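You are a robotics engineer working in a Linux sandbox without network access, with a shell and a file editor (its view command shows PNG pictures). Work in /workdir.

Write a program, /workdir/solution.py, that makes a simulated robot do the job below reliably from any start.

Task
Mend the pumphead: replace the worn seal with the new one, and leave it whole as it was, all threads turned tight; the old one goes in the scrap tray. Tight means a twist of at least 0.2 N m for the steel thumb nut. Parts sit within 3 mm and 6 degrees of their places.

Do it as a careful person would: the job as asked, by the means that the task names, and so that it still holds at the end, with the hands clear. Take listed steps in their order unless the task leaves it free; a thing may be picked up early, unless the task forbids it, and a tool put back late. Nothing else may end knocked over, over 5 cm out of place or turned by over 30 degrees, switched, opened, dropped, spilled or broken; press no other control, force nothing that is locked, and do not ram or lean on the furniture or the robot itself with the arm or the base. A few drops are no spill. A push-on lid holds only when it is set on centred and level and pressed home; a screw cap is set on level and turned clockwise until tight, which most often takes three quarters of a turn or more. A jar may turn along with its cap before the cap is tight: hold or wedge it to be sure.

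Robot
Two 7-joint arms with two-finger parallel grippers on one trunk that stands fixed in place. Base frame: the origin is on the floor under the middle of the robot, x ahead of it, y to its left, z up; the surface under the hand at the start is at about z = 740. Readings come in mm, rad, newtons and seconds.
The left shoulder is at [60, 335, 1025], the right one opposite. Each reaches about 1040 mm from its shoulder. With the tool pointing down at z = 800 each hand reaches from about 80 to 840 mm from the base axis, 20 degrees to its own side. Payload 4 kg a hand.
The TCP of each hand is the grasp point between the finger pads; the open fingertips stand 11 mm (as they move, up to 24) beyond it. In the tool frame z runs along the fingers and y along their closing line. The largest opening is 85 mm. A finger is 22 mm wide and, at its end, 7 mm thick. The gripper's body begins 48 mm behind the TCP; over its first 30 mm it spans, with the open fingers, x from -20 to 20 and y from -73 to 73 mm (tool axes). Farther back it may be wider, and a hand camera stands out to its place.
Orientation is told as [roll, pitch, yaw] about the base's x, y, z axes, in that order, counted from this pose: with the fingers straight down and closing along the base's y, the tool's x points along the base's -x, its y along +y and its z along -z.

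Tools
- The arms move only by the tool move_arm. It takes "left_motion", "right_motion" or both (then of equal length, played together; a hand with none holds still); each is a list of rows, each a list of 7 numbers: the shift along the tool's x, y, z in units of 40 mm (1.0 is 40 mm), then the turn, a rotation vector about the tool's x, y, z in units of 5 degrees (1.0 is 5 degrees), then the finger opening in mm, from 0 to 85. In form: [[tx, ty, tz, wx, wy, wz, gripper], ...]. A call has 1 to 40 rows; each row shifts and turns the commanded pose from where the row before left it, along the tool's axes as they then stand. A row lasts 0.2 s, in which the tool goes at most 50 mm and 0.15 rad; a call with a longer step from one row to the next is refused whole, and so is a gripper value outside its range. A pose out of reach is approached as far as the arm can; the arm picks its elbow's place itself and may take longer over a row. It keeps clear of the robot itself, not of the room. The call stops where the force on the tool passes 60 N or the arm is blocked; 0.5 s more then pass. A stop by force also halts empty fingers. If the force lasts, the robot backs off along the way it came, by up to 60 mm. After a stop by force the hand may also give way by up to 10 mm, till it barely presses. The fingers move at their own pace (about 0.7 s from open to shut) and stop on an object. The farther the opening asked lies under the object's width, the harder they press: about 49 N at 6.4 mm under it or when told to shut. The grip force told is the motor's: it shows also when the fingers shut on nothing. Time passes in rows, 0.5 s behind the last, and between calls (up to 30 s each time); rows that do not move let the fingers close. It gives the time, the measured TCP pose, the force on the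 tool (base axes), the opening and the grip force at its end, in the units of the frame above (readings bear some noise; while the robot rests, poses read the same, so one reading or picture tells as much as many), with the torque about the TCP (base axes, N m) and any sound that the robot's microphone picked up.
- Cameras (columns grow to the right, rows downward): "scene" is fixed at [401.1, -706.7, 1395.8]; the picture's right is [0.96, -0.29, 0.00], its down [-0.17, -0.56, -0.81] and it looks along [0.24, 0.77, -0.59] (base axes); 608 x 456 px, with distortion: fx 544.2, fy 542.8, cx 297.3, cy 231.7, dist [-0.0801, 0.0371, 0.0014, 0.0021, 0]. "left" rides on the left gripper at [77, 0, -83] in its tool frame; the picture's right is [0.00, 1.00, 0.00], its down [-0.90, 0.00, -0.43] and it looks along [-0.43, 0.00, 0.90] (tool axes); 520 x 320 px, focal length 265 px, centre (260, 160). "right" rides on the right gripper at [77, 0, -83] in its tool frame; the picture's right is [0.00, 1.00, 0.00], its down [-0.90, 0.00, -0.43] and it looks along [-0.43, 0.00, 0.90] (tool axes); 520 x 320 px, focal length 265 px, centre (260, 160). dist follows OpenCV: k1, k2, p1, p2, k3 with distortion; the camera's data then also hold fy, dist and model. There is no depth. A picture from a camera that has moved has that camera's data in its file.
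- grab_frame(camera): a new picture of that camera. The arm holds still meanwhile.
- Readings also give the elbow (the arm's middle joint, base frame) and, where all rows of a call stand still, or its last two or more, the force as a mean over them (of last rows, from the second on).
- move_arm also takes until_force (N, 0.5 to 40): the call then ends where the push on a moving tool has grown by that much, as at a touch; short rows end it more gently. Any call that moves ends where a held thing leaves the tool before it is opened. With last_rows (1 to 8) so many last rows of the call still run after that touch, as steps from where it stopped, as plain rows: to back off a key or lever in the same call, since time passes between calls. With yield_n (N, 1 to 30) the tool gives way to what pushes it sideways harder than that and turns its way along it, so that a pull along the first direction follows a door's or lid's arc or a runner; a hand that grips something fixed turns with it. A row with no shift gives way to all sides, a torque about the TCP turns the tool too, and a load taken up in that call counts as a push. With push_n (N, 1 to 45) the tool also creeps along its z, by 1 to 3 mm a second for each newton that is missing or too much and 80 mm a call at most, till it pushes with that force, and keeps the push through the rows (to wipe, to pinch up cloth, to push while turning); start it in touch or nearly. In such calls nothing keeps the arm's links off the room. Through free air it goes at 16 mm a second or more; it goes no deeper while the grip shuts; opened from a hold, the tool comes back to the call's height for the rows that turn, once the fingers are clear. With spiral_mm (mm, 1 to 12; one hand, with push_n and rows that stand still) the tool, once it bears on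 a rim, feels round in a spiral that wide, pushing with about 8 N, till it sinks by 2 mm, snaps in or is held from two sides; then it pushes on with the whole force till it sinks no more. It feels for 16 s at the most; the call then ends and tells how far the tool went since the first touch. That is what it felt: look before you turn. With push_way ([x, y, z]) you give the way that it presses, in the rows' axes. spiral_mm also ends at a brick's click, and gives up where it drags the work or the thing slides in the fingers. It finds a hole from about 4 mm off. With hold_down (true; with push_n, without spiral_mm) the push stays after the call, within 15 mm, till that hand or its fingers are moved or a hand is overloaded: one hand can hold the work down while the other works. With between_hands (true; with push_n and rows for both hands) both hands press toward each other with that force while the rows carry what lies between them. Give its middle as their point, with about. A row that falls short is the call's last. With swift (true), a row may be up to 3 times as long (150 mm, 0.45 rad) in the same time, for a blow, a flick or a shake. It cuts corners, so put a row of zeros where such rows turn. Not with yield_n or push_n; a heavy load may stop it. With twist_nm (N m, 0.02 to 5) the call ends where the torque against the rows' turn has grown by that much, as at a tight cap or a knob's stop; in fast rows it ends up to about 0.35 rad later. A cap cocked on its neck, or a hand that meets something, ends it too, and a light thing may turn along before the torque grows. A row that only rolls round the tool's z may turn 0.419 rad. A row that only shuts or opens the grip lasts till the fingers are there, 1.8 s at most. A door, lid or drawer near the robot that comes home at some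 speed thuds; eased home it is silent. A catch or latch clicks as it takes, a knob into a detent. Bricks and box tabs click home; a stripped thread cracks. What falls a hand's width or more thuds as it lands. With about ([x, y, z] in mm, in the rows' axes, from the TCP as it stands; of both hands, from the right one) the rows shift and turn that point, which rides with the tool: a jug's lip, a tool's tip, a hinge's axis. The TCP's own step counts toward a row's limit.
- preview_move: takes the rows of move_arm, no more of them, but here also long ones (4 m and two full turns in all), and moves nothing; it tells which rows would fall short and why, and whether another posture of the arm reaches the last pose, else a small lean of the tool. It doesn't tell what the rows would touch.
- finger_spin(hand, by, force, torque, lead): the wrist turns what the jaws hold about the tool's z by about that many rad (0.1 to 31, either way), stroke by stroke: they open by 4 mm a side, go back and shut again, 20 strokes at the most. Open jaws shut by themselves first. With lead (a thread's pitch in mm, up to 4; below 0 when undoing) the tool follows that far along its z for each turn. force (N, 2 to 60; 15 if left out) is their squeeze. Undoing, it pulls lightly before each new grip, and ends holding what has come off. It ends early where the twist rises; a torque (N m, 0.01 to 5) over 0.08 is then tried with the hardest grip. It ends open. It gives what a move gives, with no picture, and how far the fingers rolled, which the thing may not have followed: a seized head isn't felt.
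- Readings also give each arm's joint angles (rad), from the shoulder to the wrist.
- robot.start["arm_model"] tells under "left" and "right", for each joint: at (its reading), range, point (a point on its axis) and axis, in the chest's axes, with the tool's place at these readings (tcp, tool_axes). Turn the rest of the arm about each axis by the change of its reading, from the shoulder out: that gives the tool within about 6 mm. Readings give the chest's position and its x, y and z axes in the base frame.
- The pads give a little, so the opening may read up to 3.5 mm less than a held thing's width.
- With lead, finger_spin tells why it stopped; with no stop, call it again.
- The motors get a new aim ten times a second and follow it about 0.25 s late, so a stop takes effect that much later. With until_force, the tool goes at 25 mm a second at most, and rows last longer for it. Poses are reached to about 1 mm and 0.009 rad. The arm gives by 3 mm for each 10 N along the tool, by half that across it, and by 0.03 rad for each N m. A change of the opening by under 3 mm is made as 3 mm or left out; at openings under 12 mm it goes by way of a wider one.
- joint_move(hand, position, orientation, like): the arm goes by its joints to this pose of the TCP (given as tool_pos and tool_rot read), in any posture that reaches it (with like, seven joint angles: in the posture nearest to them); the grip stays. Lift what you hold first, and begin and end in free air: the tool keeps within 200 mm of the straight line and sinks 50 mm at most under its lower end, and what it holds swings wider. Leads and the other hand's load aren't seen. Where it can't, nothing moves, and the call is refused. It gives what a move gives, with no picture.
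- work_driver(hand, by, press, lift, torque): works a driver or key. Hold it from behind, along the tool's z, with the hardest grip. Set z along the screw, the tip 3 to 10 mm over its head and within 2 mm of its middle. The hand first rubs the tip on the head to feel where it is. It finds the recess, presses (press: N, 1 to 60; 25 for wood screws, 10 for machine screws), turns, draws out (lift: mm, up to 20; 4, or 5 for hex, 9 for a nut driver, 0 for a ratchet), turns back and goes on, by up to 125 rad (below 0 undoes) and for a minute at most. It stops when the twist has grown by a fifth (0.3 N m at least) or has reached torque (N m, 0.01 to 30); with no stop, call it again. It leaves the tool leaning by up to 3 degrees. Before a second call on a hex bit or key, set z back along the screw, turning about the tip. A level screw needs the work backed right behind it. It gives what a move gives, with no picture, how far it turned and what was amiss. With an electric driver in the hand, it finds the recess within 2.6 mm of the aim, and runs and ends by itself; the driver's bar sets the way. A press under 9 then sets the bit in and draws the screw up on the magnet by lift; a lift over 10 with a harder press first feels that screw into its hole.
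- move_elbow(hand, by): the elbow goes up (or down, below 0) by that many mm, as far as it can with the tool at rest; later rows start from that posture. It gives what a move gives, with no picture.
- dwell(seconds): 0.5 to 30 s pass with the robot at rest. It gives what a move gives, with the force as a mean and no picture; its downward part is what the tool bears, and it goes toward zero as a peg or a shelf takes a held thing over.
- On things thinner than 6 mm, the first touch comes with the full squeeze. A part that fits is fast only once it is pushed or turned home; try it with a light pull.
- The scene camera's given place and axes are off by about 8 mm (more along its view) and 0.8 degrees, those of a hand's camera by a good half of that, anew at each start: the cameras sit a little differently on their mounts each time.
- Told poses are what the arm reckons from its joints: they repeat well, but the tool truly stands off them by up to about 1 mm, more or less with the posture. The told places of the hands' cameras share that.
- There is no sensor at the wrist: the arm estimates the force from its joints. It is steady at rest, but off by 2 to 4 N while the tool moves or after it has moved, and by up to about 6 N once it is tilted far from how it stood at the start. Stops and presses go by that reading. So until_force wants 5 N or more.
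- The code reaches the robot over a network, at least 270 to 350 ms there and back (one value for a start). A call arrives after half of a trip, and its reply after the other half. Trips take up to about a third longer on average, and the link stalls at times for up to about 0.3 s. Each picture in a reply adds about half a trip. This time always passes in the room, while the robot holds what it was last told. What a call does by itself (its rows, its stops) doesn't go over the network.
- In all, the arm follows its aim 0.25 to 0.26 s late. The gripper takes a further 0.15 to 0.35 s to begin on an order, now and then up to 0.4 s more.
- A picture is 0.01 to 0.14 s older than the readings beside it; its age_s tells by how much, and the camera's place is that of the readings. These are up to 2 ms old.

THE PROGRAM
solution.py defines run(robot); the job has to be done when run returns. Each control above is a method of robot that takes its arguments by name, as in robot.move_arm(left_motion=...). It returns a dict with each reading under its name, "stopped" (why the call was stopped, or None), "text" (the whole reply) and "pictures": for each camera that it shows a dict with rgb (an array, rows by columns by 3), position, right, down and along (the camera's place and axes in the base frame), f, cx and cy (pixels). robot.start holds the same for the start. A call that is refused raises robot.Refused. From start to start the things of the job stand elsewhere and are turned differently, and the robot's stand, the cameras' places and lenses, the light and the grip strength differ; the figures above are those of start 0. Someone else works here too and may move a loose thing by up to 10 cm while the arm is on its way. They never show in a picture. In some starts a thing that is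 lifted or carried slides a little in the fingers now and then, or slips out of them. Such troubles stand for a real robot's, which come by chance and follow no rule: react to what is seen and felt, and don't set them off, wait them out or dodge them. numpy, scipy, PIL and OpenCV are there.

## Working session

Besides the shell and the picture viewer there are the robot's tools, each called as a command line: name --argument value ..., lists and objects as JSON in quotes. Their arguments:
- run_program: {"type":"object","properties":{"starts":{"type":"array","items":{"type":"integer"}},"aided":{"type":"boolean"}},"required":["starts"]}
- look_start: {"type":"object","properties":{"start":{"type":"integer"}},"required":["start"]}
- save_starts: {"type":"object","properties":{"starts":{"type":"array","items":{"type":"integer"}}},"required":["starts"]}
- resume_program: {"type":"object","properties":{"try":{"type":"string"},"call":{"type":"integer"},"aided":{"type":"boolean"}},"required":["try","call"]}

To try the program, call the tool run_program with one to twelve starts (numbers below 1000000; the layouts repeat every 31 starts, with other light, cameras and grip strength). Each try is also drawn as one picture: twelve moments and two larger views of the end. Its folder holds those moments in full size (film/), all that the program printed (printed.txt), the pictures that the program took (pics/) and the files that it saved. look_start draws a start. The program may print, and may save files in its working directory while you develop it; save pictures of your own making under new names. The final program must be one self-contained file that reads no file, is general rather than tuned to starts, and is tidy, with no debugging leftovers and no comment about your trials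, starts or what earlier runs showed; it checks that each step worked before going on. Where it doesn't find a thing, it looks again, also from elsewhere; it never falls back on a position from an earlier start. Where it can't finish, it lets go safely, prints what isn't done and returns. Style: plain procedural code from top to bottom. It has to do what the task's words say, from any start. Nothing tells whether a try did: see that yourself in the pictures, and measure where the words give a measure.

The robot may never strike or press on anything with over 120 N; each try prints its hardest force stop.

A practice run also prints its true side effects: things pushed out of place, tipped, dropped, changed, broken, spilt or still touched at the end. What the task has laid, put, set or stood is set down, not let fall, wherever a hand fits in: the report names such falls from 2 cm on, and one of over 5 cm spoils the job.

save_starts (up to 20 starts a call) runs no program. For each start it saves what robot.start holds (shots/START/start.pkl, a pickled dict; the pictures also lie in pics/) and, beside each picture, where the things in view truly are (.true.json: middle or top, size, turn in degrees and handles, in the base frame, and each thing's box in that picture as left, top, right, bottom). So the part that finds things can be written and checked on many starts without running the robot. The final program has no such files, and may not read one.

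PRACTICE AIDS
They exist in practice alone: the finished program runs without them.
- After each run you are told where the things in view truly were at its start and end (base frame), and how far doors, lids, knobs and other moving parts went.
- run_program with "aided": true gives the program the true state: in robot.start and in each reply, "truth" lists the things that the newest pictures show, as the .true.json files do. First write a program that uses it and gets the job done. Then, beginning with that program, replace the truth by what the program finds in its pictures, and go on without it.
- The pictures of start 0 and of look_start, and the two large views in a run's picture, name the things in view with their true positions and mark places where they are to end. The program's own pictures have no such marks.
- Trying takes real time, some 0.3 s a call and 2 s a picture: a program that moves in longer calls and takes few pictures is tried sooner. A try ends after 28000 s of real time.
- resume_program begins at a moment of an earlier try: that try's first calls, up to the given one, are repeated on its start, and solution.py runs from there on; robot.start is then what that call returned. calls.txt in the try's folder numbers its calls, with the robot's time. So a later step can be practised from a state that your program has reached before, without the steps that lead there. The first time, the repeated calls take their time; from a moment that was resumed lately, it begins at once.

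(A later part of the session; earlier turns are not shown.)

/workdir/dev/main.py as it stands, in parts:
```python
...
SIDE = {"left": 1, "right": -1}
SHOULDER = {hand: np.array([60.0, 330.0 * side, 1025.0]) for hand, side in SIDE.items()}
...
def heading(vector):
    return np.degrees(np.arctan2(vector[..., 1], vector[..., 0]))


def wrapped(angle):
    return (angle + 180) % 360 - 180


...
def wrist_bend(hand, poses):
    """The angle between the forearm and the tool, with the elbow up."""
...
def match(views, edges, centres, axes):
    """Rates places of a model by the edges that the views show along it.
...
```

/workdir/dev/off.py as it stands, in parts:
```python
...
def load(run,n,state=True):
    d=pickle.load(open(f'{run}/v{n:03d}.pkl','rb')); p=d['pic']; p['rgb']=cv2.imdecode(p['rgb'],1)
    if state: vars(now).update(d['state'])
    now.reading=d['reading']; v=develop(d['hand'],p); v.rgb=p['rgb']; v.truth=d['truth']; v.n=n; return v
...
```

```bash
cd /workdir; sed -n '488,600p' runs/041_start134/printed.txt | grep -vE "fit:|identify" | cut -c1-330 | sed -E 's/F=\[[^]]*\] Tz=\S+//' ; grep -n "reach" runs/041_start134/printed.txt | cut -c1-14 | tr '\n' ' '
```

```text
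  plan_grasp: new seal left L tip 0 cost 6.54 pose [ 586.6 -143.9  767.5   44.6   30. ] off [ 8.   0.  21.9] lean -146 facing 270 (0.6s cpu)
  plan_release: new seal left seat None (0.0s cpu)
  plan_grasp: new seal left X tip 180 cost 30.13 pose [ 589.5 -141.1  766.4   -5.3    0. ] off [ 0.   0.  21.9] lean 2 facing 0 (0.0s cpu)
  plan_release: new seal left seat None (0.0s cpu)
  plan_grasp: new seal right L tip 0 cost 6.74 pose [ 583.8 -149.1  765.9 -125.4  -45. ] off [-8.1 -0.  22. ] lean 131 facing 90 (0.5s cpu)
  plan_release: new seal right seat None (0.0s cpu)
  plan_grasp: new seal right X tip 180 cost 30.29 pose [ 589.5 -141.1  766.4   -5.3    0. ] off [ 0.   0.  21.9] lean 2 facing 0 (0.0s cpu)
  plan_release: new seal right seat None (0.0s cpu)
   [263] 701s r n=8 p=[ 583.4 -148.8  799.4] r=[   0.    45.  -125.2] j7=-0.26  o=33.3 g=0.1   
   [264] 702s r n=2 p=[ 583.8 -148.8  799.5] r=[   0.    45.  -125.2] j7=-0.26  o=33.3 g=0.1   
   [265] 706s r n=14 p=[ 584.1 -149.1  766.9] r=[   0.    45.  -125.2] j7=-0.13  o=33.3 g=0.1 {'until_force': 7.0}  
  lower: 1.0 (0.0s cpu)
   [266] 708s r n=2 p=[ 584.  -148.8  766.8] r=[   0.    45.  -125.2] j7=-0.13  o=17.2 g=47.5   
  plan_release: new seal right seat None (0.0s cpu)
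  plan_release: new seal right aside [ 580.1 -122.   765.1  -90.3   30. ] (0.2s cpu)
   [267] 710s r n=6 p=[ 583.9 -149.3  807.3] r=[   0.    45.  -125.2] j7=-0.29  o=17.2 g=47.6   
   [268] 714s r n=13 p=[ 579.8 -121.3  805.1] r=[  0.1 -30.2 -90.3] j7=-1.84  o=17.2 g=47.6   
   [269] picture right
  measure_hold: new seal off [-8.7  0.  22. ] lean 130.9 TRUE [ 580. -141.  790.] yaw 22.0 tilt 105 err [-0.3  1.1  0.5] (0.9s cpu)
  plan_release: new seal right aside [ 580.1 -111.5  765.1  -90.3   30. ] (0.2s cpu)
   [270] 718s r n=2 p=[ 580.3 -111.7  805.6] r=[  0.  -29.8 -90.3] j7=-1.84  o=17.2 g=47.7   
   [271] 722s r n=21 p=[ 580.3 -111.5  766.4] r=[ -0.1 -29.7 -90.3] j7=-1.85  o=17.2 g=47.7 {'until_force': 7.0} STOP stopped in row 19 (right hand): the force on the tool changed by as mu 
  lower: 1.3 (0.0s cpu)
   [272] 724s r n=2 p=[ 580.3 -111.5  766.4] r=[ -0.1 -29.7 -90.3] j7=-1.85  o=33.3 g=0.1   
   [273] 726s r n=3 p=[ 579.6 -111.3  804.2] r=[  0.  -29.6 -90.3] j7=-1.83  o=33.3 g=0.1   
   [274] 728s r n=5 p=[ 580.4 -129.7  817.4] r=[ -0.1  -0.4 -90.8] j7=-1.44  o=60.4 g=0.1   
   [275] picture right
   [276] 733s r n=11 p=[ 582.5 -132.   814.7] r=[   0.    -0.1 -161.5] j7=-2.54  o=60.4 g=0.1   
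   [277] picture right
  inspect: new seal q=0.31 g=0.191 [ 582.3 -127.7  749. ] yaw 173.9 tilt 89/-91 from [ 582.8 -131.7  741.1] (5.9s cpu)
  find: new seal [ 582.3 -127.7  749. ] yaw 173.9 tilt 89/-91 TRUE [ 583. -128.  749.] yaw -1.0 tilt 90 err [-0.7  0.3 -0. ] (6.9s cpu)
  plan_grasp: new seal left L tip 0 cost 18.13 pose [ 581.5 -131.4  770.5   76.7   10. ] off [ 0.   0.  21.9] lean -79 facing 270 (0.2s cpu)
  plan_release: new seal left seat None (0.0s cpu)
  plan_grasp: new seal left X tip 90 cost 30.12 pose [ 582.3 -127.7  770.9   -1.3    0. ] off [ 0.  0. 22.] lean -0 facing 0 (0.0s cpu)
  plan_release: new seal left seat None (0.0s cpu)
  plan_grasp: new seal right L tip 0 cost 4.77 pose [ 582.1 -138.6  767.9 -271.3   30. ] off [ 0.  -0.  21.9] lean -59 facing 270 (0.2s cpu)
  plan_release: new seal right seat None (0.0s cpu)
  plan_grasp: new seal right X tip 90 cost 30.32 pose [ 582.3 -127.7  770.9   -1.3    0. ] off [ 0.  0. 22.] lean -0 facing 0 (0.0s cpu)
  plan_release: new seal right seat None (0.0s cpu)
   [278] 743s r n=17 p=[ 582.2 -133.7  812.1] r=[  0.1 -10.3 161.1] j7=-3.06  o=33.3 g=0.1   ['right hand out of reach, approached as far as the arm can: row 7 (row 7: joint 7 at its end (1 is at the shoulder); short by 1.0 mm and 0.105 rad)']
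   [279] 744s r n=11 p=[ 580.6 -132.6  811.6] r=[  0.  -10.3 161.1] j7=-3.06  o=33.3 g=0.3   ['right hand out of reach, approached as far as the arm can: row 1 (row 1: joint 7 at its end (1 is at the shoulder); short by 2.0 mm and 0.122 rad)']
   [280] 745s r n=2 p=[ 580.6 -132.8  811.5] r=[  0.1 -10.4 161.1] j7=-3.06  o=33.3 g=0.1   
   [281] 746s r n=18 p=[ 580.6 -132.9  811.4] r=[  0.1 -10.4 161.1] j7=-3.06  o=33.3 g=0.1 {'until_force': 7.0}  ['right hand out of reach, approached as far as the arm can: row 1 (row 1: joint 7 at its end (1 is at the shoulder); short by 2.0 mm and 0.07 rad)']
The new seal: the arm could not take the pose for it.
   [282] 748s r n=2 p=[ 582.2 -127.9  823.4] r=[ -0.3  -0.2 158.8] j7=-3.05  o=60.4 g=0.1   
   [283] picture right
   [284] 750s r n=11 p=[ 581.8 -127.3  823.3] r=[ -0.1  -0.1 158.4] j7=-3.06  o=60.4 g=0.0   ['right hand out of reach, approached as far as the arm can: row 1 (row 1: joint 7 at its end (1 is at the shoulder); short by 1.0 mm and 0.105 rad)']
   [285] picture right
  inspect: new seal q=0.22 g=0.203 [ 580.9 -127.   745.4] yaw -2.0 tilt 91/90 from [ 584.7 -131.2  754.2] (5.3s cpu)
  find: new seal [ 580.9 -127.   745.4] yaw -2.0 tilt 91/90 TRUE [ 583. -128.  749.] yaw -1.0 tilt 90 err [-2.1  1.  -3.6] (6.3s cpu)
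   [286] 757s r n=2 p=[ 580.8 -125.6  823. ] r=[ -0.1  -0.2 158.5] j7=-3.06  o=60.4 g=0.0   ['right hand out of reach, approached as far as the arm can: row 1 (row 1: joint 7 at its end (1 is at the shoulder); short by 27.0 mm and 0.035 rad)']
   [287] picture right
  find: inlet nut [589.1 -69.7 747. ] yaw 14.7 tilt 0/0 TRUE [589. -70. 747.] yaw -80.0 tilt 0 err [ 0.1  0.3 -0. ] (0.2s cpu)
   [288] 759s r n=3 p=[ 589.8 -199.6  825.4] r=[  0.1   0.2 162. ] j7=-2.84  o=60.4 g=0.0   
   [289] picture right
  find: outlet nut [ 589.  -200.3  747. ] yaw -0.3 tilt 0/0 TRUE [ 590. -201.  747.] yaw -88.0 tilt 0 err [-1.   0.7 -0. ] (0.2s cpu)
   [290] 765s r n=20 p=[ 450.8 -460.3 1031.1] r=[  0.2   0.1 -59.7] j7=0.01  o=60.4 g=0.1   
   [291] 770s l n=15 p=[561.5  11.1 843.2] r=[-0.1  0.1 59.7] j7=1.04  o=60.4 g=0.0   
   [292] picture left
  find: clamp bar [562.4  10.7 744. ] yaw 89.7 tilt 0/0 TRUE [561.  10. 744.] yaw -90.0 tilt 0 err [ 1.4  0.7 -0. ] (0.2s cpu)
   [293] 775s l n=15 p=[ 450.1  460.1 1028.4] r=[ 0.   0.1 59.7] j7=1.84  o=60.4 g=0.0   
   [294] 778s r n=12 p=[491.3 -98.9 869.1] r=[ -0.2  -0.2 -63.9] j7=-0.72  o=60.4 g=0.1   
   [295] picture right
  find: head block [490.9 -99.6 754.5] yaw 89.8 tilt 0/0 TRUE [491. -99. 755.] yaw -90.0 tilt 0 err [-0.1 -0.6 -0.5] (0.3s cpu)
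   [296] 782s r n=8 p=[ 659.5 -275.8  822.2] r=[ -0.3   0.1 -66.8] j7=-0.60  o=60.4 g=0.1   
   [297] picture right
  find: worn seal [ 659.  -275.5  748. ] yaw -0.3 tilt 0/0 TRUE [ 659. -275.  748.] yaw -90.0 tilt 0 err [-0.  -0.5 -0. ] (0.2s cpu)
   [298] 784s r n=2 p=[ 657.4 -275.6  875.2] r=[  0.2   0.1 -66.7] j7=-0.62  o=60.4 g=0.1   
   [299] picture right
  find: scrap tray [ 658.  -275.6  749.9] yaw 29.7 tilt 0/0 TRUE [ 658. -276.  751.] yaw -60.0 tilt 0 err [-0.   0.4 -1.1] (0.3s cpu)
  plan_grasp: new seal left L tip 0 cost 8.81 pose [ 580.9 -120.4  767.4  269.8   30. ] off [ 5.3 -0.  22.4] lean -61 facing 270 (0.2s cpu)
  plan_release: new seal left seat None (0.0s cpu)
  plan_grasp: new seal left X tip 90 cost 30.12 pose [ 580.9 -127.   767.4   -0.2    0. ] off [ 0.  0. 22.] lean 0 facing 180 (0.0s cpu)
  plan_release: new seal left seat None (0.0s cpu)
  plan_grasp: new seal right L tip 0 cost 8.44 pose [ 580.9 -120.4  767.4  -90.2   30. ] off [ 5.3 -0.  22.4] lean -61 facing 270 (0.2s cpu)
  plan_release: new seal right seat None (0.0s cpu)
  plan_grasp: new seal right X tip 90 cost 30.13 pose [ 580.9 -127.   767.4   -0.2    0. ] off [ 0.  0. 22.] lean 0 facing 180 (0.0s cpu)
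  plan_release: new seal right seat None (0.0s cpu)
   [300] 788s r n=6 p=[ 581.6 -121.2  818.8] r=[  0.  -30.  -90.3] j7=-1.52  o=33.3 g=0.1   
   [301] 790s r n=1 p=[ 581.4 -120.2  800. ] r=[  0.  -30.  -90.3] j7=-1.54  o=33.3 g=0.1   
   [302] 791s r n=2 p=[ 581.4 -120.4  800. ] r=[  0.  -30.  -90.3] j7=-1.54  o=33.3 g=0.1   
   [303] 795s r n=14 p=[ 581.5 -119.9  767.5] r=[  0.  -30.1 -90.2] j7=-1.56  o=33.3 g=0.1 {'until_force': 7.0}  
  lower: 0.1 (0.0s cpu)
   [304] 797s r n=2 p=[ 581.5 -119.9  767.7] r=[  0.  -30.  -90.3] j7=-1.56  o=18.2 g=47.6   
  plan_release: new seal right seat None (0.0s cpu)
  plan_release: new seal right aside [ 561.1 -124.8  763.7 -195.3  -45. ] (0.2s cpu)
   [305] 799s r n=6 p=[ 581.7 -119.8  810. ] r=[  0.1 -30.  -90.3] j7=-1.53  o=18.2 g=47.7   
   [306] 804s r n=20 p=[ 561.4 -123.7  803. ] r=[  0.2  45.3 164.6] j7=-2.79  o=18.2 g=47.8   
   [307] picture right
  measure_hold: new seal off [-0.2 -0.  22.4] lean -60.8 TRUE [ 578. -128.  790.] yaw -28.0 tilt 166 err [-1.4  0.  -2.9] (0.8s cpu)
  plan_release: new seal right aside [ 564.9 -125.9  763.7 -195.3  -45. ] (0.2s cpu)
535:   [278] 7 536:   [279] 7 538:   [281] 7 543:   [284] 7 551:   [286] 7 609:   [314] 8 812:   [389] 1 813:   [390] 1 928:   [440] 1 935:   [447] 1 942:   [454] 1 948:   [460] 1 954:   [466] 1 960:   [472] 1 966:   [478] 1 972:   [484] 1 978:   [490] 1 984:   [496] 1 990:   [502] 1 1069:   [554]  1076:   [561]  1083:   [568]  1089:   [574]  1095:   [580]  1101:   [586]  1107:   [592]  1113:   [598]  1119:   [604]  1125:   [610]  1131:   [616]  
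```

```bash
cd /workdir; python3 - <<'E'
import pickle,glob,numpy as np
np.set_printoptions(precision=2,suppress=True,linewidth=200)
for f in sorted(glob.glob('runs/041_start134/v*.pkl')):
    d=pickle.load(open(f,'rb')); r=d['reading']
    if d['hand']=='right': print(f[-7:-4],np.array(r['right_joint angles']),np.array(r['right_tool_pos']).round(),np.degrees(r['right_tool_rot']).round(),np.array(r['right_elbow']).round())
E
sed -n '112,160p' runs/041_start134/printed.txt | grep -E "^   \[" | cut -c1-200 | sed -E 's/F=\[[^]]*\] Tz=\S+//'; sed -n '924,945p' runs/041_start134/printed.txt | cut -c1-300
```

```text
010 [ 0.13  0.92 -0.52  0.72  0.41  1.57  2.7 ] [ 668. -149.  975.] [-0.  0.  2.] [ 391. -294. 1282.]
012 [-0.04  0.47 -0.67  1.59  0.31  1.18  2.6 ] [ 469. -150.  975.] [ 0. -0.  9.] [ 248. -344. 1401.]
024 [ 0.23  1.04 -0.45  0.68  0.39  1.48  2.47] [682. -95. 899.] [-0.  0. -9.] [ 414. -252. 1238.]
026 [ 0.3   1.01 -0.18  0.7   0.16  1.44  0.99] [682. -95. 899.] [ -0.  -0. -99.] [ 401. -228. 1249.]
028 [ 0.39  1.    0.1   0.71 -0.08  1.43 -0.49] [682. -95. 899.] [  0.   0. 171.] [ 390. -201. 1252.]
030 [ 0.47  1.    0.37  0.73 -0.32  1.44 -1.96] [682. -96. 900.] [-0. -0. 81.] [ 379. -173. 1250.]
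037 [ 0.26  0.83  0.36  1.18 -0.28  1.19 -1.59] [ 652. -276.  879.] [-0.  0. 83.] [ 361. -255. 1309.]
039 [ 0.12  0.83  0.07  1.15 -0.05  1.17 -0.52] [ 657. -275.  875.] [  0.   0. 153.] [ 369. -297. 1308.]
042 [ 0.42  0.89  0.14  1.02 -0.11  1.24 -1.02] [ 643. -110.  879.] [  0.   0. 139.] [ 361. -203. 1290.]
045 [ 0.09  1.04 -0.66  1.07  0.61  1.2   2.41] [ 641. -110.  819.] [ 0.  0. -1.] [ 421. -305. 1239.]
048 [ 0.09  1.03 -0.67  1.05  0.59  1.24  2.43] [ 643. -111.  838.] [ 0.  0. -1.] [ 417. -306. 1246.]
051 [ 0.16  0.94 -0.49  1.    0.41  1.28  1.48] [ 644. -110.  880.] [  0.  -0. -61.] [ 395. -282. 1275.]
059 [-0.53  1.09 -0.87  1.77 -0.08  0.32  1.48] [ 586. -126.  804.] [   0.   45. -105.] [ 376. -524. 1224.]
065 [ 0.23  0.84 -0.23  1.36  0.2   0.96  0.87] [ 590. -131.  818.] [   0.    0. -101.] [ 366. -263. 1306.]
067 [ 0.39  0.83  0.08  1.37 -0.08  0.95 -0.15] [ 591. -136.  816.] [  -0.    0. -172.] [ 349. -217. 1309.]
076 [-0.49  1.13 -0.81  1.53 -0.1   0.69  1.69] [ 590. -136.  804.] [ -0.  45. -91.] [ 391. -514. 1208.]
082 [ 0.2   0.84 -0.26  1.37  0.23  0.96  1.02] [ 590. -140.  818.] [  0.   0. -92.] [ 367. -272. 1306.]
084 [ 0.37  0.82  0.05  1.38 -0.05  0.95  0.01] [ 589. -140.  820.] [   0.    0. -162.] [ 348. -224. 1313.]
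087 [ 0.4   1.05  0.06  0.53 -0.05  1.56 -0.02] [688. -74. 920.] [   0.   -0. -160.] [ 399. -193. 1233.]
138 [ 0.01  1.14 -1.04  1.24  0.96  1.27  2.36] [590. -70. 807.] [ 0.  0. 14.] [ 441. -334. 1205.]
144 [ 0.03  1.1  -1.01  1.22  0.91  1.27  2.21] [589. -70. 825.] [0. 0. 4.] [ 432. -328. 1221.]
147 [ 0.07  1.12 -1.    0.67  0.86  1.61  2.46] [ 688. -124.  919.] [-0.  0. -4.] [ 436. -310. 1212.]
199 [-0.3   1.16 -1.19  1.42  1.08  1.29  2.16] [ 590. -200.  808.] [ 0.  0. -1.] [ 423. -453. 1199.]
205 [-0.3   1.1  -1.16  1.43  1.03  1.28  2.05] [ 589. -200.  824.] [ 0. -0. -8.] [ 415. -448. 1219.]
208 [ 0.13  1.16 -1.11  0.58  0.97  1.68  2.29] [ 688. -100.  930.] [  0.   0. -12.] [ 441. -290. 1199.]
216 [ 0.2   1.13 -0.95  1.17  0.89  1.24  0.46] [560.   9. 804.] [ -0.   0. -90.] [ 432. -263. 1209.]
226 [ 0.13  1.15 -1.07  0.59  0.94  1.67  1.42] [ 687. -100.  925.] [ -0.  -0. -62.] [ 441. -290. 1200.]
233 [-0.09  0.99 -1.05  1.66  0.96  1.09  0.31] [ 491. -101.  810.] [  0.   0. -90.] [ 407. -369. 1260.]
239 [-0.1   0.9  -1.1   1.6   0.85  1.19  0.32] [490. -99. 870.] [  0.   0. -94.] [ 382. -373. 1292.]
241 [-0.32  1.06 -1.04  1.12  0.87  1.39  0.86] [ 657. -275.  875.] [ -0.   0. -97.] [ 403. -453. 1236.]
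243 [ 0.1   1.17 -0.99  0.7   0.88  1.54  0.86] [ 688. -100.  882.] [  0.   0. -92.] [ 444. -299. 1195.]
250 [-0.33  1.15 -1.03  1.19  0.96  1.28  0.92] [ 658. -275.  805.] [  0.   0. -90.] [ 419. -462. 1200.]
256 [-0.32  1.07 -1.06  1.11  0.89  1.41  1.02] [ 658. -275.  875.] [ -0.  -0. -87.] [ 405. -454. 1232.]
258 [-0.33  1.13 -1.02  1.18  0.93  1.3   1.  ] [ 658. -276.  821.] [  0.   0. -87.] [ 415. -459. 1211.]
260 [-0.14  1.08 -1.04  1.36  0.94  1.23  0.73] [ 590. -142.  819.] [  0.  -0. -83.] [ 423. -389. 1229.]
262 [-0.05  0.97 -0.79  1.36  0.71  1.1  -0.35] [ 589. -142.  817.] [   0.   -0. -153.] [ 405. -354. 1265.]
269 [ 0.98  1.2   0.95  1.08  2.76 -1.37 -1.84] [ 580. -121.  805.] [  0. -30. -90.] [ 285.   -7. 1174.]
275 [ 0.8   0.93  0.82  1.41  2.43 -1.11 -1.44] [ 580. -130.  817.] [ -0.  -0. -91.] [ 304.  -92. 1271.]
277 [ 0.88  1.03  1.05  1.42  2.23 -1.23 -2.54] [ 582. -132.  815.] [   0.   -0. -162.] [ 299.  -55. 1236.]
283 [ 0.98  1.41  1.72  1.41  1.7  -1.75 -3.05] [ 582. -128.  823.] [ -0.  -0. 159.] [ 304.    8. 1084.]
285 [ 0.96  1.51  1.88  1.41  1.58 -1.88 -3.06] [ 582. -127.  823.] [ -0.  -0. 158.] [ 313.    6. 1043.]
287 [ 0.96  1.51  1.87  1.41  1.58 -1.88 -3.06] [ 581. -126.  823.] [ -0.  -0. 158.] [ 311.    7. 1043.]
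289 [ 0.88  1.39  1.71  1.47  1.74 -1.72 -2.84] [ 590. -200.  825.] [  0.   0. 162.] [ 335.  -19. 1094.]
295 [ 1.22  1.11  1.53  1.64  2.03 -1.5  -0.72] [491. -99. 869.] [ -0.  -0. -64.] [ 202.   22. 1206.]
297 [ 0.61  1.24  1.38  1.21  1.95 -1.52 -0.6 ] [ 660. -276.  822.] [ -0.   0. -67.] [ 395. -111. 1156.]
299 [ 0.61  1.17  1.42  1.18  1.99 -1.59 -0.62] [ 657. -276.  875.] [  0.   0. -67.] [ 386. -116. 1183.]
307 [ 1.56  1.53  1.57  2.08  1.36 -0.79 -2.79] [ 561. -124.  803.] [  0.  45. 165.] [  76.   91. 1034.]
313 [ 0.97  1.22  1.41  1.43  1.94 -1.47 -2.92] [ 580. -130.  818.] [ -0.  -0. 169.] [ 293.   -8. 1165.]
315 [ 0.97  1.52  1.87  1.44  1.58 -1.87 -3.06] [ 577. -130.  818.] [ -0.   0. 157.] [ 309.    9. 1040.]
323 [ 0.32  1.23  0.81  1.11  1.88 -1.81 -0.52] [ 582. -149.  804.] [  0.  45. -60.] [ 439. -211. 1163.]
329 [ 0.92  1.09  1.19  1.44  2.12 -1.3  -0.73] [ 580. -141.  818.] [  0.   0. -62.] [ 296.  -39. 1216.]
331 [ 0.96  1.17  1.37  1.45  1.99 -1.44 -1.89] [ 579. -141.  825.] [   0.    0. -132.] [ 293.  -17. 1183.]
338 [ 1.5   1.21  1.24  2.1   1.27 -0.38 -2.54] [ 555. -126.  804.] [ -1.  45. 164.] [  99.   64. 1168.]
344 [ 0.97  1.07  1.2   1.51  2.12 -1.28 -0.7 ] [ 560. -130.  818.] [  0.   0. -60.] [ 277.  -29. 1223.]
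346 [ 1.01  1.17  1.38  1.5   1.99 -1.42 -1.86] [ 559. -128.  821.] [  -0.   -0. -130.] [ 275.   -5. 1184.]
353 [ 0.68  1.2   1.28  0.75  2.03 -1.66 -1.8 ] [687. -99. 882.] [   0.    0. -105.] [ 374.  -91. 1172.]
360 [ 0.67  1.19  1.25  0.74  2.06 -1.64 -1.58] [687. -99. 882.] [ -0.  -0. -92.] [ 374.  -93. 1175.]
363 [ 1.2   1.    1.38  1.65  2.14 -1.36 -1.31] [491. -99. 869.] [  0.   0. -94.] [ 200.   -2. 1248.]
370 [ 0.67  1.18  1.23  0.74  2.08 -1.64 -1.55] [687. -99. 888.] [  0.   0. -90.] [ 372.  -94. 1181.]
377 [ 0.63  1.14  1.22  0.64  2.09 -1.72 -1.63] [ 688. -100.  926.] [ -0.   0. -92.] [ 377. -111. 1194.]
388 [ 0.67  1.18  1.23  0.75  2.08 -1.63 -1.55] [687. -98. 882.] [  0.   0. -90.] [ 373.  -94. 1178.]
392 [ 1.09  1.4   1.67  1.61  1.75 -1.66 -2.6 ] [ 533. -131.  804.] [  0.  -0. 180.] [ 265.   32. 1092.]
398 [ 1.09  1.32  1.7   1.59  1.83 -1.69 -2.59] [ 530. -131.  844.] [   0.   -0. -179.] [ 261.   27. 1122.]
400 [ 1.01  1.37  1.64  1.27  1.74 -1.7  -2.79] [589. -70. 825.] [   0.   -0. -176.] [ 289.   15. 1101.]
402 [ 0.88  1.36  1.66  1.48  1.77 -1.68 -2.48] [ 589. -201.  825.] [  -0.    0. -178.] [ 333.  -20. 1107.]
404 [ 0.62  1.37  1.62  1.22  1.75 -1.69 -2.48] [ 659. -276.  821.] [   0.   -0. -177.] [ 403.  -98. 1102.]
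406 [ 0.62  1.29  1.64  1.17  1.81 -1.74 -2.51] [ 658. -276.  875.] [   0.   -0. -177.] [ 398. -105. 1136.]
413 [ 0.7   1.28  1.54  0.76  1.79 -1.76 -1.5 ] [688. -99. 883.] [  0.   0. -90.] [ 377.  -78. 1140.]
420 [ 0.66  1.21  1.52  0.65  1.83 -1.82 -1.59] [ 687. -100.  930.] [  0.   0. -92.] [ 380.  -96. 1166.]
423 [ 0.88  1.29  1.55  1.48  1.85 -1.58 -0.94] [ 589. -200.  824.] [  0.   0. -88.] [ 328.  -25. 1137.]
430 [ 0.69  1.28  1.56  0.81  1.79 -1.76 -2.22] [ 687. -124.  884.] [   0.    0. -135.] [ 380.  -82. 1140.]
534 [ 0.63  1.14  1.24  0.72  2.1  -1.7  -0.71] [ 688. -124.  920.] [ -0.  -0. -44.] [ 375. -110. 1196.]
537 [ 0.98  1.15  1.25  1.28  2.07 -1.42 -0.6 ] [588. -72. 825.] [ -0.   0. -46.] [ 285.  -15. 1190.]
544 [ 0.68  1.2   1.24  0.67  2.06 -1.67 -1.09] [687. -74. 884.] [ -0.  -0. -60.] [ 374.  -90. 1170.]
648 [ 0.64  1.15  1.18  0.59  2.12 -1.71 -0.79] [688. -74. 920.] [  0.  -0. -40.] [ 376. -107. 1190.]
651 [ 0.57  1.07  1.2   1.17  2.17 -1.47 -0.17] [ 658. -276.  875.] [  0.   0. -37.] [ 378. -137. 1222.]
653 [ 0.57  1.13  1.16  1.22  2.13 -1.38 -0.14] [ 658. -276.  822.] [ -0.   0. -36.] [ 388. -131. 1197.]
   [52] 172s r n=11 p=[ 631.7 -111.3  878.3] r=[ -0.5 -30.    4.3] j7=1.86  o=32.7 g=0.1   
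   [53] 174s r n=4 p=[ 631.3 -111.1  803.2] r=[  0.1 -29.8   3.9] j7=1.57  o=32.7 g=0.1   
   [54] 175s r n=2 p=[ 631.6 -111.1  803.5] r=[  0.2 -29.8   3.9] j7=1.57  o=32.7 g=0.1   
   [55] 179s r n=13 p=[ 632.  -111.5  771.9] r=[  0.1 -29.8   3.9] j7=1.39  o=32.7 g=0.1 {'until_force': 7.0}  
   [56] 180s r n=2 p=[ 632.  -111.6  772.2] r=[  0.2 -29.8   3.9] j7=1.39  o=17.5 g=47.6   
   [57] 182s r n=6 p=[ 632.  -111.1  815.4] r=[  0.2 -29.8   3.8] j7=1.63  o=17.5 g=47.8   
   [58] 187s r n=20 p=[ 585.8 -125.5  803.9] r=[   0.1   44.8 -105.2] j7=1.48  o=17.5 g=47.8   
   [59] picture right
   [60] 190s r n=3 p=[ 585.2 -145.3  803.9] r=[   0.    44.8 -105.3] j7=1.49  o=17.5 g=47.7   
   [61] 195s r n=20 p=[ 585.5 -145.2  765.6] r=[   0.1   44.8 -105.2] j7=1.52  o=17.5 g=47.3 {'until_force': 7.0} STOP stopped in row 19 (right hand): the force on the tool c
   [62] 197s r n=2 p=[ 585.5 -145.1  765.5] r=[   0.1   44.8 -105.2] j7=1.52  o=33.3 g=0.0   
   [63] 198s r n=3 p=[ 585.3 -145.2  810. ] r=[   0.1   44.7 -105.2] j7=1.48  o=33.3 g=0.1   
   [64] 201s r n=7 p=[ 590.2 -130.6  818.4] r=[   0.1    0.2 -101.3] j7=0.87  o=60.4 g=0.1   
   [65] picture right
   [66] 205s r n=11 p=[ 591.  -136.4  816. ] r=[  -0.3    0.  -172. ] j7=-0.15  o=60.4 g=0.2   
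   [67] picture right
   [436] 1119s r n=7 p=[ 687.8 -123.7  868.7] r=[ 0.  -0.2  6.5] j7=0.10 F=[ 0.2  0.1 -0.6] Tz=0.11 o=40.9 g=0.0   
   [437] 1120s r n=1 p=[ 687.9 -124.1  868.7] r=[ 0.  -0.1  6.2] j7=0.09 F=[-0.3  0.9 -0.6] Tz=0.1 o=40.9 g=0.0   
   [438] 1122s r n=2 p=[ 687.9 -124.1  868.8] r=[ 0.  -0.1  6.2] j7=0.09 F=[-0.3  0.8 -0.5] Tz=0.06 o=25.7 g=48.1   
   [439] 1123s r n=1 p=[ 687.9 -124.2  868.8] r=[ 0.  -0.2  6.2] j7=0.09 F=[-1.2  0.7  2.6] Tz=0.06 o=25.7 g=47.9   
   [440] 1129s r n=14 p=[ 687.3 -124.2  868.4] r=[  0.    0.1 175.5] j7=-3.06 F=[-0.2  0.6  3.7] Tz=0.08 o=25.1 g=47.8 {'twist_nm': 0.25}  ['right hand out of reach, approached as far as the arm can: row 9 (row 9: joint 7 at its end (1 is at the shoulder); short by 0.0 mm and 0.157 rad)']
   [441] 1131s r n=2 p=[ 687.3 -124.2  868.4] r=[  0.    0.  175.5] j7=-3.06 F=[ 0.7  0.7 -0.9] Tz=0.09 o=41.2 g=0.0   
   [442] 1132s r n=1 p=[ 687.  -123.3  866. ] r=[  0.   -0.1 175.5] j7=-3.06 F=[0.1 2.9 0. ] Tz=0.17 o=41.2 g=0.1   
   [443] 1136s r n=9 p=[ 687.6 -124.   866. ] r=[0.  0.  6.6] j7=0.12 F=[-0.2  1.5 -1.5] Tz=0.04 o=41.2 g=0.1   
   [444] 1137s r n=1 p=[ 687.4 -123.5  866. ] r=[0.  0.  6.4] j7=0.11 F=[ 0.1  1.2 -1.3] Tz=0.04 o=41.2 g=0.1   
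   [445] 1139s r n=2 p=[ 687.6 -124.2  866.9] r=[-0.1  0.   6.4] j7=0.11 F=[ 0.1 -0.3 -0.8] Tz=0.01 o=26.1 g=47.5   
   [446] 1140s r n=1 p=[ 687.6 -124.2  866.9] r=[-0.1  0.   6.4] j7=0.11 F=[-0.5 -0.3  1.8] Tz=-0.01 o=26.1 g=47.8   
   [447] 1151s r n=14 p=[ 688.  -124.2  866.5] r=[ -0.1   0.2 175.3] j7=-3.06 F=[1.2 0.3 3.8] Tz=0.08 o=26.1 g=47.2 {'twist_nm': 0.25}  ['right hand out of reach, approached as far as the arm can: row 9 (row 9: joint 7 at its end (1 is at the shoulder); short by 0.0 mm and 0.14 rad)']
   [448] 1154s r n=2 p=[ 688.  -124.2  866.5] r=[  0.    0.1 175.3] j7=-3.06 F=[-0.9  0.8 -0.5] Tz=0.07 o=40.9 g=0.0   
   [449] 1155s r n=1 p=[ 686.1 -124.   865.4] r=[  0.2  -0.3 175.3] j7=-3.06 F=[0.  1.6 0.3] Tz=0.14 o=40.9 g=0.0   
   [450] 1159s r n=9 p=[ 686.9 -124.1  864.9] r=[-0.2  0.2  6.3] j7=0.08 F=[ 0.   1.1 -0.1] Tz=0.09 o=40.9 g=0.0   
   [451] 1160s r n=1 p=[ 687.3 -124.8  865.8] r=[-0.2  0.3  6.1] j7=0.08 F=[-0.3  1.3 -0.4] Tz=0.05 o=40.9 g=0.0   
   [452] 1162s r n=2 p=[ 687.3 -124.2  865.9] r=[-0.1  0.2  6.2] j7=0.08 F=[-0.5  2.4 -0.4] Tz=0.09 o=25.7 g=47.6   
   [453] 1162s r n=1 p=[ 687.3 -124.2  865.9] r=[-0.1  0.2  6.1] j7=0.08 F=[-1.3  2.   2.3] Tz=0.09 o=25.7 g=47.9   
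   [454] 1168s r n=14 p=[ 688.3 -124.2  865.6] r=[ -0.1   0.1 175.2] j7=-3.06 F=[2.7 2.5 4.7] Tz=0.15 o=25.1 g=47.7 {'twist_nm': 0.25}  ['right hand out of reach, approached as far as the arm can: row 9 (row 9: joint 7 at its end (1 is at the shoulder); short by 0.0 mm and 0.14 rad)']
   [455] 1170s r n=2 p=[ 688.3 -124.3  865.5] r=[ -0.2   0.1 175.1] j7=-3.06 F=[-0.2  1.4  0.7] Tz=0.16 o=41.2 g=0.1   
   [456] 1171s r n=1 p=[ 685.9 -124.2  864.3] r=[  0.1  -0.3 175.1] j7=-3.06 F=[ 0.5  1.1 -0.1] Tz=0.16 o=41.2 g=0.1   
   [457] 1175s r n=9 p=[ 686.1 -124.5  865.2] r=[0.1 0.1 6.2] j7=0.10 F=[0.9 1.6 0. ] Tz=0.07 o=41.2 g=0.0   
```

```bash
cd /workdir; python3 - <<'E'
import pickle,glob,numpy as np
np.set_printoptions(precision=2,suppress=True,linewidth=200)
# posture statistics at near-vertical tool poses over the logged runs
rows=[]
for run in sorted(glob.glob('runs/03[4-8]_*')+glob.glob('runs/04[01]_*')):
    J={'left':[],'right':[]}
    for f in sorted(glob.glob(run+'/v*.pkl')):
        d=pickle.load(open(f,'rb')); r=d['reading']; h=d['hand']
        if np.abs(r[h+'_tool_rot'][:2]).max()<0.05: J[h].append(r[h+'_joint angles'])
    for h in J:
        if J[h]:
            a=np.array(J[h]); rows.append((run[5:],h,a.min(0),a.max(0)))
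for h in ('left','right'):
    R=[r for r in rows if r[1]==h]; lo=np.array([r[2] for r in R]); hi=np.array([r[3] for r in R])
    print(h,len(R),'\n median lo',np.median(lo,0),'hi',np.median(hi,0),'\n extreme lo',lo.min(0),'hi',hi.max(0))
    for r in R:
        if r[2][5]<0.3 or max(abs(r[2][4]),abs(r[3][4]))>1.0: print('  ',r[0],r[2],r[3])
E
```

```text
left 49 
 median lo [-0.03  0.47 -0.88  0.3  -0.41  0.83 -2.1 ] hi [0.68 1.25 0.46 1.74 0.77 1.62 2.71] 
 extreme lo [-1.16  0.21 -1.96  0.05 -0.89  0.58 -2.81] hi [1.25 1.45 1.04 2.1  1.46 1.87 3.  ]
   034_start48 [-1.15  0.23 -1.5   0.08 -0.6   0.65 -2.12] [0.84 1.35 0.68 2.07 1.22 1.8  2.87]
   034_start50 [-1.15  0.22 -1.96  0.05 -0.46  0.74 -2.81] [0.69 1.45 0.51 2.09 1.46 1.87 2.87]
   034_start53 [-1.16  0.35 -1.96  0.1   0.24  0.9  -2.11] [ 0.58  1.42 -0.25  2.06  1.39  1.78  2.85]
   037_start112 [-0.31  0.47 -1.1   0.1  -0.5   0.88 -2.11] [0.79 1.27 0.55 1.59 1.03 1.84 2.86]
   037_start116 [-0.37  0.48 -1.14  0.1   0.25  1.1  -2.11] [ 0.58  1.28 -0.26  1.64  1.02  1.77  2.7 ]
   037_start118 [-1.1   0.47 -1.93  0.1   0.2   0.91 -2.43] [ 0.59  1.28 -0.21  2.05  1.21  1.77  2.72]
   040_start129 [-0.09  0.47 -1.16  0.47 -0.45  0.76 -2.1 ] [0.9  1.14 0.51 1.74 1.03 1.58 2.71]
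   040_start131 [-0.03  0.47 -1.15  0.74 -0.36  0.73 -2.24] [0.7  1.02 0.45 1.76 1.02 1.56 2.71]
   041_start135 [-0.36  0.48 -1.15  0.15  0.17  0.71 -2.11] [ 0.59  1.27 -0.17  1.91  1.01  1.74  2.7 ]
   041_start137 [-0.33  0.48 -1.31  0.07 -0.18  0.71 -2.14] [0.62 1.3  0.21 1.81 1.13 1.78 2.71]
   041_start138 [-0.03  0.48 -1.24  0.48 -0.5   0.86 -2.05] [0.94 1.14 0.56 1.59 1.1  1.58 2.7 ]
   041_start146 [-0.22  0.48 -1.29  0.13  0.03  0.81 -2.11] [ 0.59  1.27 -0.02  1.62  1.14  1.75  2.72]
right 48 
 median lo [-0.28  0.47 -1.18  0.47 -0.23  0.96 -2.06] hi [0.6  1.19 0.32 1.65 1.05 1.65 2.71] 
 extreme lo [-1.16  0.21 -1.96  0.06 -0.46 -2.05 -3.07] hi [1.62 1.64 2.08 2.1  2.93 1.86 2.77]
   034_start48 [-1.12  0.37 -1.92  0.07  0.12  0.83 -2.63] [ 0.47  1.31 -0.14  2.06  1.18  1.85  2.77]
   034_start50 [-1.12  0.3  -1.95  0.09  0.07 -2.05 -3.07] [1.62 1.64 2.08 2.1  2.93 1.86 2.71]
   034_start53 [-1.16  0.46 -1.91  0.29 -0.28  0.94 -2.81] [0.44 1.37 0.33 2.06 1.35 1.82 2.71]
   034_start56 [-0.5   0.48 -1.18  0.54 -0.3   0.82 -2.19] [0.53 1.22 0.35 1.63 1.03 1.66 2.71]
   035_start101 [-0.32  0.47 -1.15  0.72 -0.44  0.78 -1.84] [0.61 1.23 0.56 1.94 1.05 1.57 2.71]
   035_start103 [-0.28  0.47 -1.18  0.52 -0.31  0.97 -2.13] [0.46 1.2  0.37 1.69 1.07 1.66 2.71]
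   035_start104 [-0.46  0.48 -1.28  0.52 -0.27  0.86 -2.18] [0.45 1.2  0.32 1.85 1.11 1.69 2.71]
   035_start105 [-0.42  0.47 -1.23  0.13 -0.35  0.88 -1.93] [0.59 1.37 0.49 1.65 1.12 1.69 2.7 ]
   035_start106 [-0.43  0.47 -1.26  0.72 -0.45  0.97 -1.83] [0.63 1.16 0.57 1.83 1.13 1.63 2.71]
   035_start107 [-0.38  0.47 -1.14  0.72 -0.36  0.94 -1.91] [0.62 1.14 0.45 1.79 1.02 1.62 2.7 ]
   035_start108 [-0.22  0.48 -1.11  0.71 -0.36  0.9  -1.92] [0.62 1.15 0.45 1.72 1.02 1.59 2.71]
   035_start110 [-0.13  0.47 -1.15  0.06  0.07  0.99 -2.1 ] [ 0.48  1.28 -0.07  1.77  1.06  1.82  2.71]
   037_start112 [-0.14  0.48 -1.12  0.13 -0.01  1.04 -2.13] [0.47 1.27 0.01 1.59 1.04 1.8  2.76]
   037_start114 [-1.14  0.31 -1.62  0.12 -0.4   0.86 -2.5 ] [0.63 1.39 0.49 2.06 1.05 1.68 2.7 ]
   037_start115 [-0.27  0.48 -1.18  0.53 -0.31  0.92 -2.5 ] [0.47 1.18 0.37 1.58 1.05 1.67 2.71]
   037_start116 [-0.33  0.48 -1.19  0.53 -0.27  1.03 -1.99] [0.45 1.19 0.32 1.63 1.02 1.67 2.71]
   037_start118 [-1.14  0.47 -1.87  0.12 -0.32  0.87 -2.89] [0.59 1.4  0.41 2.06 1.44 1.84 2.71]
   037_start119 [-0.59  0.42 -1.23  0.72 -0.46  0.68 -2.14] [0.58 1.12 0.6  2.05 1.1  1.59 2.72]
   038_start115 [-0.27  0.48 -1.19  0.49 -0.31  1.   -2.1 ] [0.47 1.19 0.37 1.59 1.05 1.67 2.7 ]
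   038_start120 [-0.02  0.47 -1.12  0.45 -0.13  0.68 -2.06] [0.63 1.32 0.15 1.96 1.06 1.65 2.7 ]
   038_start122 [-0.72  0.21 -1.3   0.07 -0.09  0.85 -2.11] [0.47 1.35 0.12 2.07 1.22 1.83 2.75]
   038_start124 [-0.21  0.48 -1.2   0.2  -0.17  1.06 -2.04] [0.46 1.31 0.19 1.58 1.07 1.76 2.71]
   038_start125 [-1.12  0.48 -1.96  0.12  0.21  1.02 -2.73] [ 0.54  1.39 -0.22  2.05  1.33  1.78  2.71]
   041_start134 [-0.33  0.47 -1.19  0.53 -0.32 -1.88 -3.06] [1.22 1.52 1.88 1.66 2.43 1.68 2.7 ]
   041_start135 [-0.44  0.48 -1.23  0.52 -0.3   1.04 -1.97] [0.45 1.21 0.35 1.84 1.12 1.7  2.71]
   041_start136 [-0.42  0.47 -1.28  0.72 -0.38  0.94 -1.9 ] [0.63 1.24 0.47 1.65 1.15 1.67 2.71]
   041_start137 [-0.43  0.47 -1.28  0.72 -0.42  1.03 -1.85] [0.62 1.16 0.54 1.83 1.14 1.64 2.72]
   041_start138 [-0.4   0.47 -1.19  0.72 -0.37  0.9  -1.92] [0.62 1.16 0.45 1.92 1.09 1.64 2.7 ]
   041_start139 [-0.31  0.47 -1.18  0.71 -0.38  0.86 -1.91] [0.62 1.16 0.46 1.8  1.07 1.6  2.7 ]
   041_start146 [-0.44  0.48 -1.3   0.53 -0.3   1.11 -1.98] [0.45 1.24 0.36 1.67 1.14 1.7  2.71]
```

```bash
cd /workdir/dev; cat > t_flipw.py <<'E'
from off import *
import re
np.set_printoptions(precision=2)
rows=[]
for run in sorted(glob.glob('/workdir/runs/03[4-8]_*')+glob.glob('/workdir/runs/04[01]_*')):
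    flipped={'l':False,'r':False}
    for l in open(run+'/printed.txt'):
        m=re.match(r'   \[(\d+)\] \d+s ([lr]) n=\d+ p=\[(.*?)\] r=\[(.*?)\] j7=(\S+)',l)
        if not m: continue
        r=np.array(m.group(4).split(),float)
        if abs(r[1])>14 and 'until_force' in l:
            h={'l':'left','r':'right'}[m.group(2)]; p=np.array(m.group(3).split(),float)
            pose=np.r_[p,r[2],-r[1]][None]
            j=np.degrees(float(m.group(5))); exp=180-SIDE[h]*(r[2]-heading(p-SHOULDER[h]))
            rows.append((wrist_bend(h,pose)[0],run[-12:],int(m.group(1)),h,pose[0].round().tolist(),round(float(wrapped(j-exp)))))
rows.sort()
print(len(rows))
for r in rows[:22]: print('%.0f'%r[0],*r[1:])
print('large j7 offsets'); 
for r in rows:
    if abs(r[5])>85: print('%.0f'%r[0],*r[1:])
E
python3 t_flipw.py; grep -h "joint_move" ../runs/03[45]_*/printed.txt | awk '{print $NF}' | sort | uniq -c; python3 - <<'E'
import pickle,glob,numpy as np
J=[]
for f in glob.glob('/workdir/runs/0[34]*/start.pkl')+glob.glob('/workdir/shots/*/start.pkl'):
    d=pickle.load(open(f,'rb')); J+= [d['left_joint angles'],d['right_joint angles']]
J=np.array(J); print(len(J),J.min(0),J.max(0),(J[:,5]<0).sum())
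E
```

```text
228
7 038_start117 430 right [572.0, -17.0, 766.0, 22.0, 30.0] -66
11 041_start134 55 right [632.0, -112.0, 772.0, 4.0, 30.0] -83
13 040_start128 120 left [588.0, 166.0, 769.0, -0.0, 30.0] -79
13 038_start115 465 right [609.0, -180.0, 768.0, -4.0, 30.0] -95
13 037_start113 595 right [533.0, -10.0, 770.0, -140.0, -20.0] -5
14 040_start128 107 left [583.0, 170.0, 766.0, 0.0, 30.0] -115
16 040_start126 204 right [480.0, 172.0, 767.0, 29.0, 30.0] -72
18 038_start115 605 right [619.0, -44.0, 767.0, 1.0, 30.0] -75
18 035_start102 235 left [578.0, 38.0, 767.0, -1.0, 30.0] -27
19 040_start127 110 left [667.0, 317.0, 766.0, -30.0, 30.0] 82
20 040_start133 60 left [576.0, 36.0, 768.0, -178.0, -30.0] 0
21 /034_start53 1269 right [621.0, -92.0, 773.0, 8.0, 20.0] -62
21 041_start134 319 right [566.0, -125.0, 767.0, -11.0, 30.0] -117
21 /034_start50 2321 right [508.0, 158.0, 800.0, -141.0, -45.0] -110
23 037_start112 594 right [480.0, 23.0, 768.0, 2.0, 30.0] -88
25 038_start121 492 right [537.0, 59.0, 766.0, -105.0, -27.0] 4
27 038_start124 315 right [457.0, 90.0, 780.0, 6.0, 30.0] -79
27 040_start131 84 left [466.0, 63.0, 767.0, -80.0, 30.0] 54
29 040_start126 184 left [487.0, 160.0, 768.0, 30.0, 30.0] -94
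29 040_start126 64 left [744.0, 273.0, 768.0, -40.0, 30.0] 41
31 041_start137 66 left [481.0, 168.0, 768.0, -78.0, 30.0] 53
31 040_start126 135 left [587.0, 313.0, 767.0, 50.0, 30.0] -82
large j7 offsets
13 038_start115 465 right [609.0, -180.0, 768.0, -4.0, 30.0] -95
14 040_start128 107 left [583.0, 170.0, 766.0, 0.0, 30.0] -115
21 041_start134 319 right [566.0, -125.0, 767.0, -11.0, 30.0] -117
21 /034_start50 2321 right [508.0, 158.0, 800.0, -141.0, -45.0] -110
23 037_start112 594 right [480.0, 23.0, 768.0, 2.0, 30.0] -88
29 040_start126 184 left [487.0, 160.0, 768.0, 30.0, 30.0] -94
33 041_start135 247 left [437.0, 171.0, 767.0, 43.0, 30.0] -91
39 041_start134 309 right [564.0, -125.0, 765.0, 165.0, -45.0] -120
42 038_start120 565 left [540.0, 80.0, 767.0, 103.0, -45.0] 99
43 040_start129 103 left [446.0, 45.0, 767.0, -167.0, -45.0] -89
44 040_start131 90 left [430.0, 44.0, 764.0, -164.0, -45.0] -91
46 040_start131 139 left [390.0, 14.0, 764.0, -165.0, -45.0] -91
49 /034_start50 2820 right [512.0, 56.0, 766.0, -30.0, 30.0] -156
53 041_start134 334 right [574.0, -134.0, 769.0, -60.0, 30.0] -159
76 041_start134 303 right [582.0, -120.0, 768.0, -90.0, 30.0] -157
76 041_start134 271 right [580.0, -112.0, 766.0, -90.0, 30.0] -173
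78 041_start134 340 right [568.0, -143.0, 764.0, -60.0, -45.0] -126
81 041_start134 325 right [591.0, -158.0, 764.0, -60.0, -45.0] -131
     36 None
168 [-1.147 -0.742 -1.532  0.862 -0.461  1.026 -2.676] [2.412 0.969 1.428 1.613 0.749 1.754 2.929] 0
```

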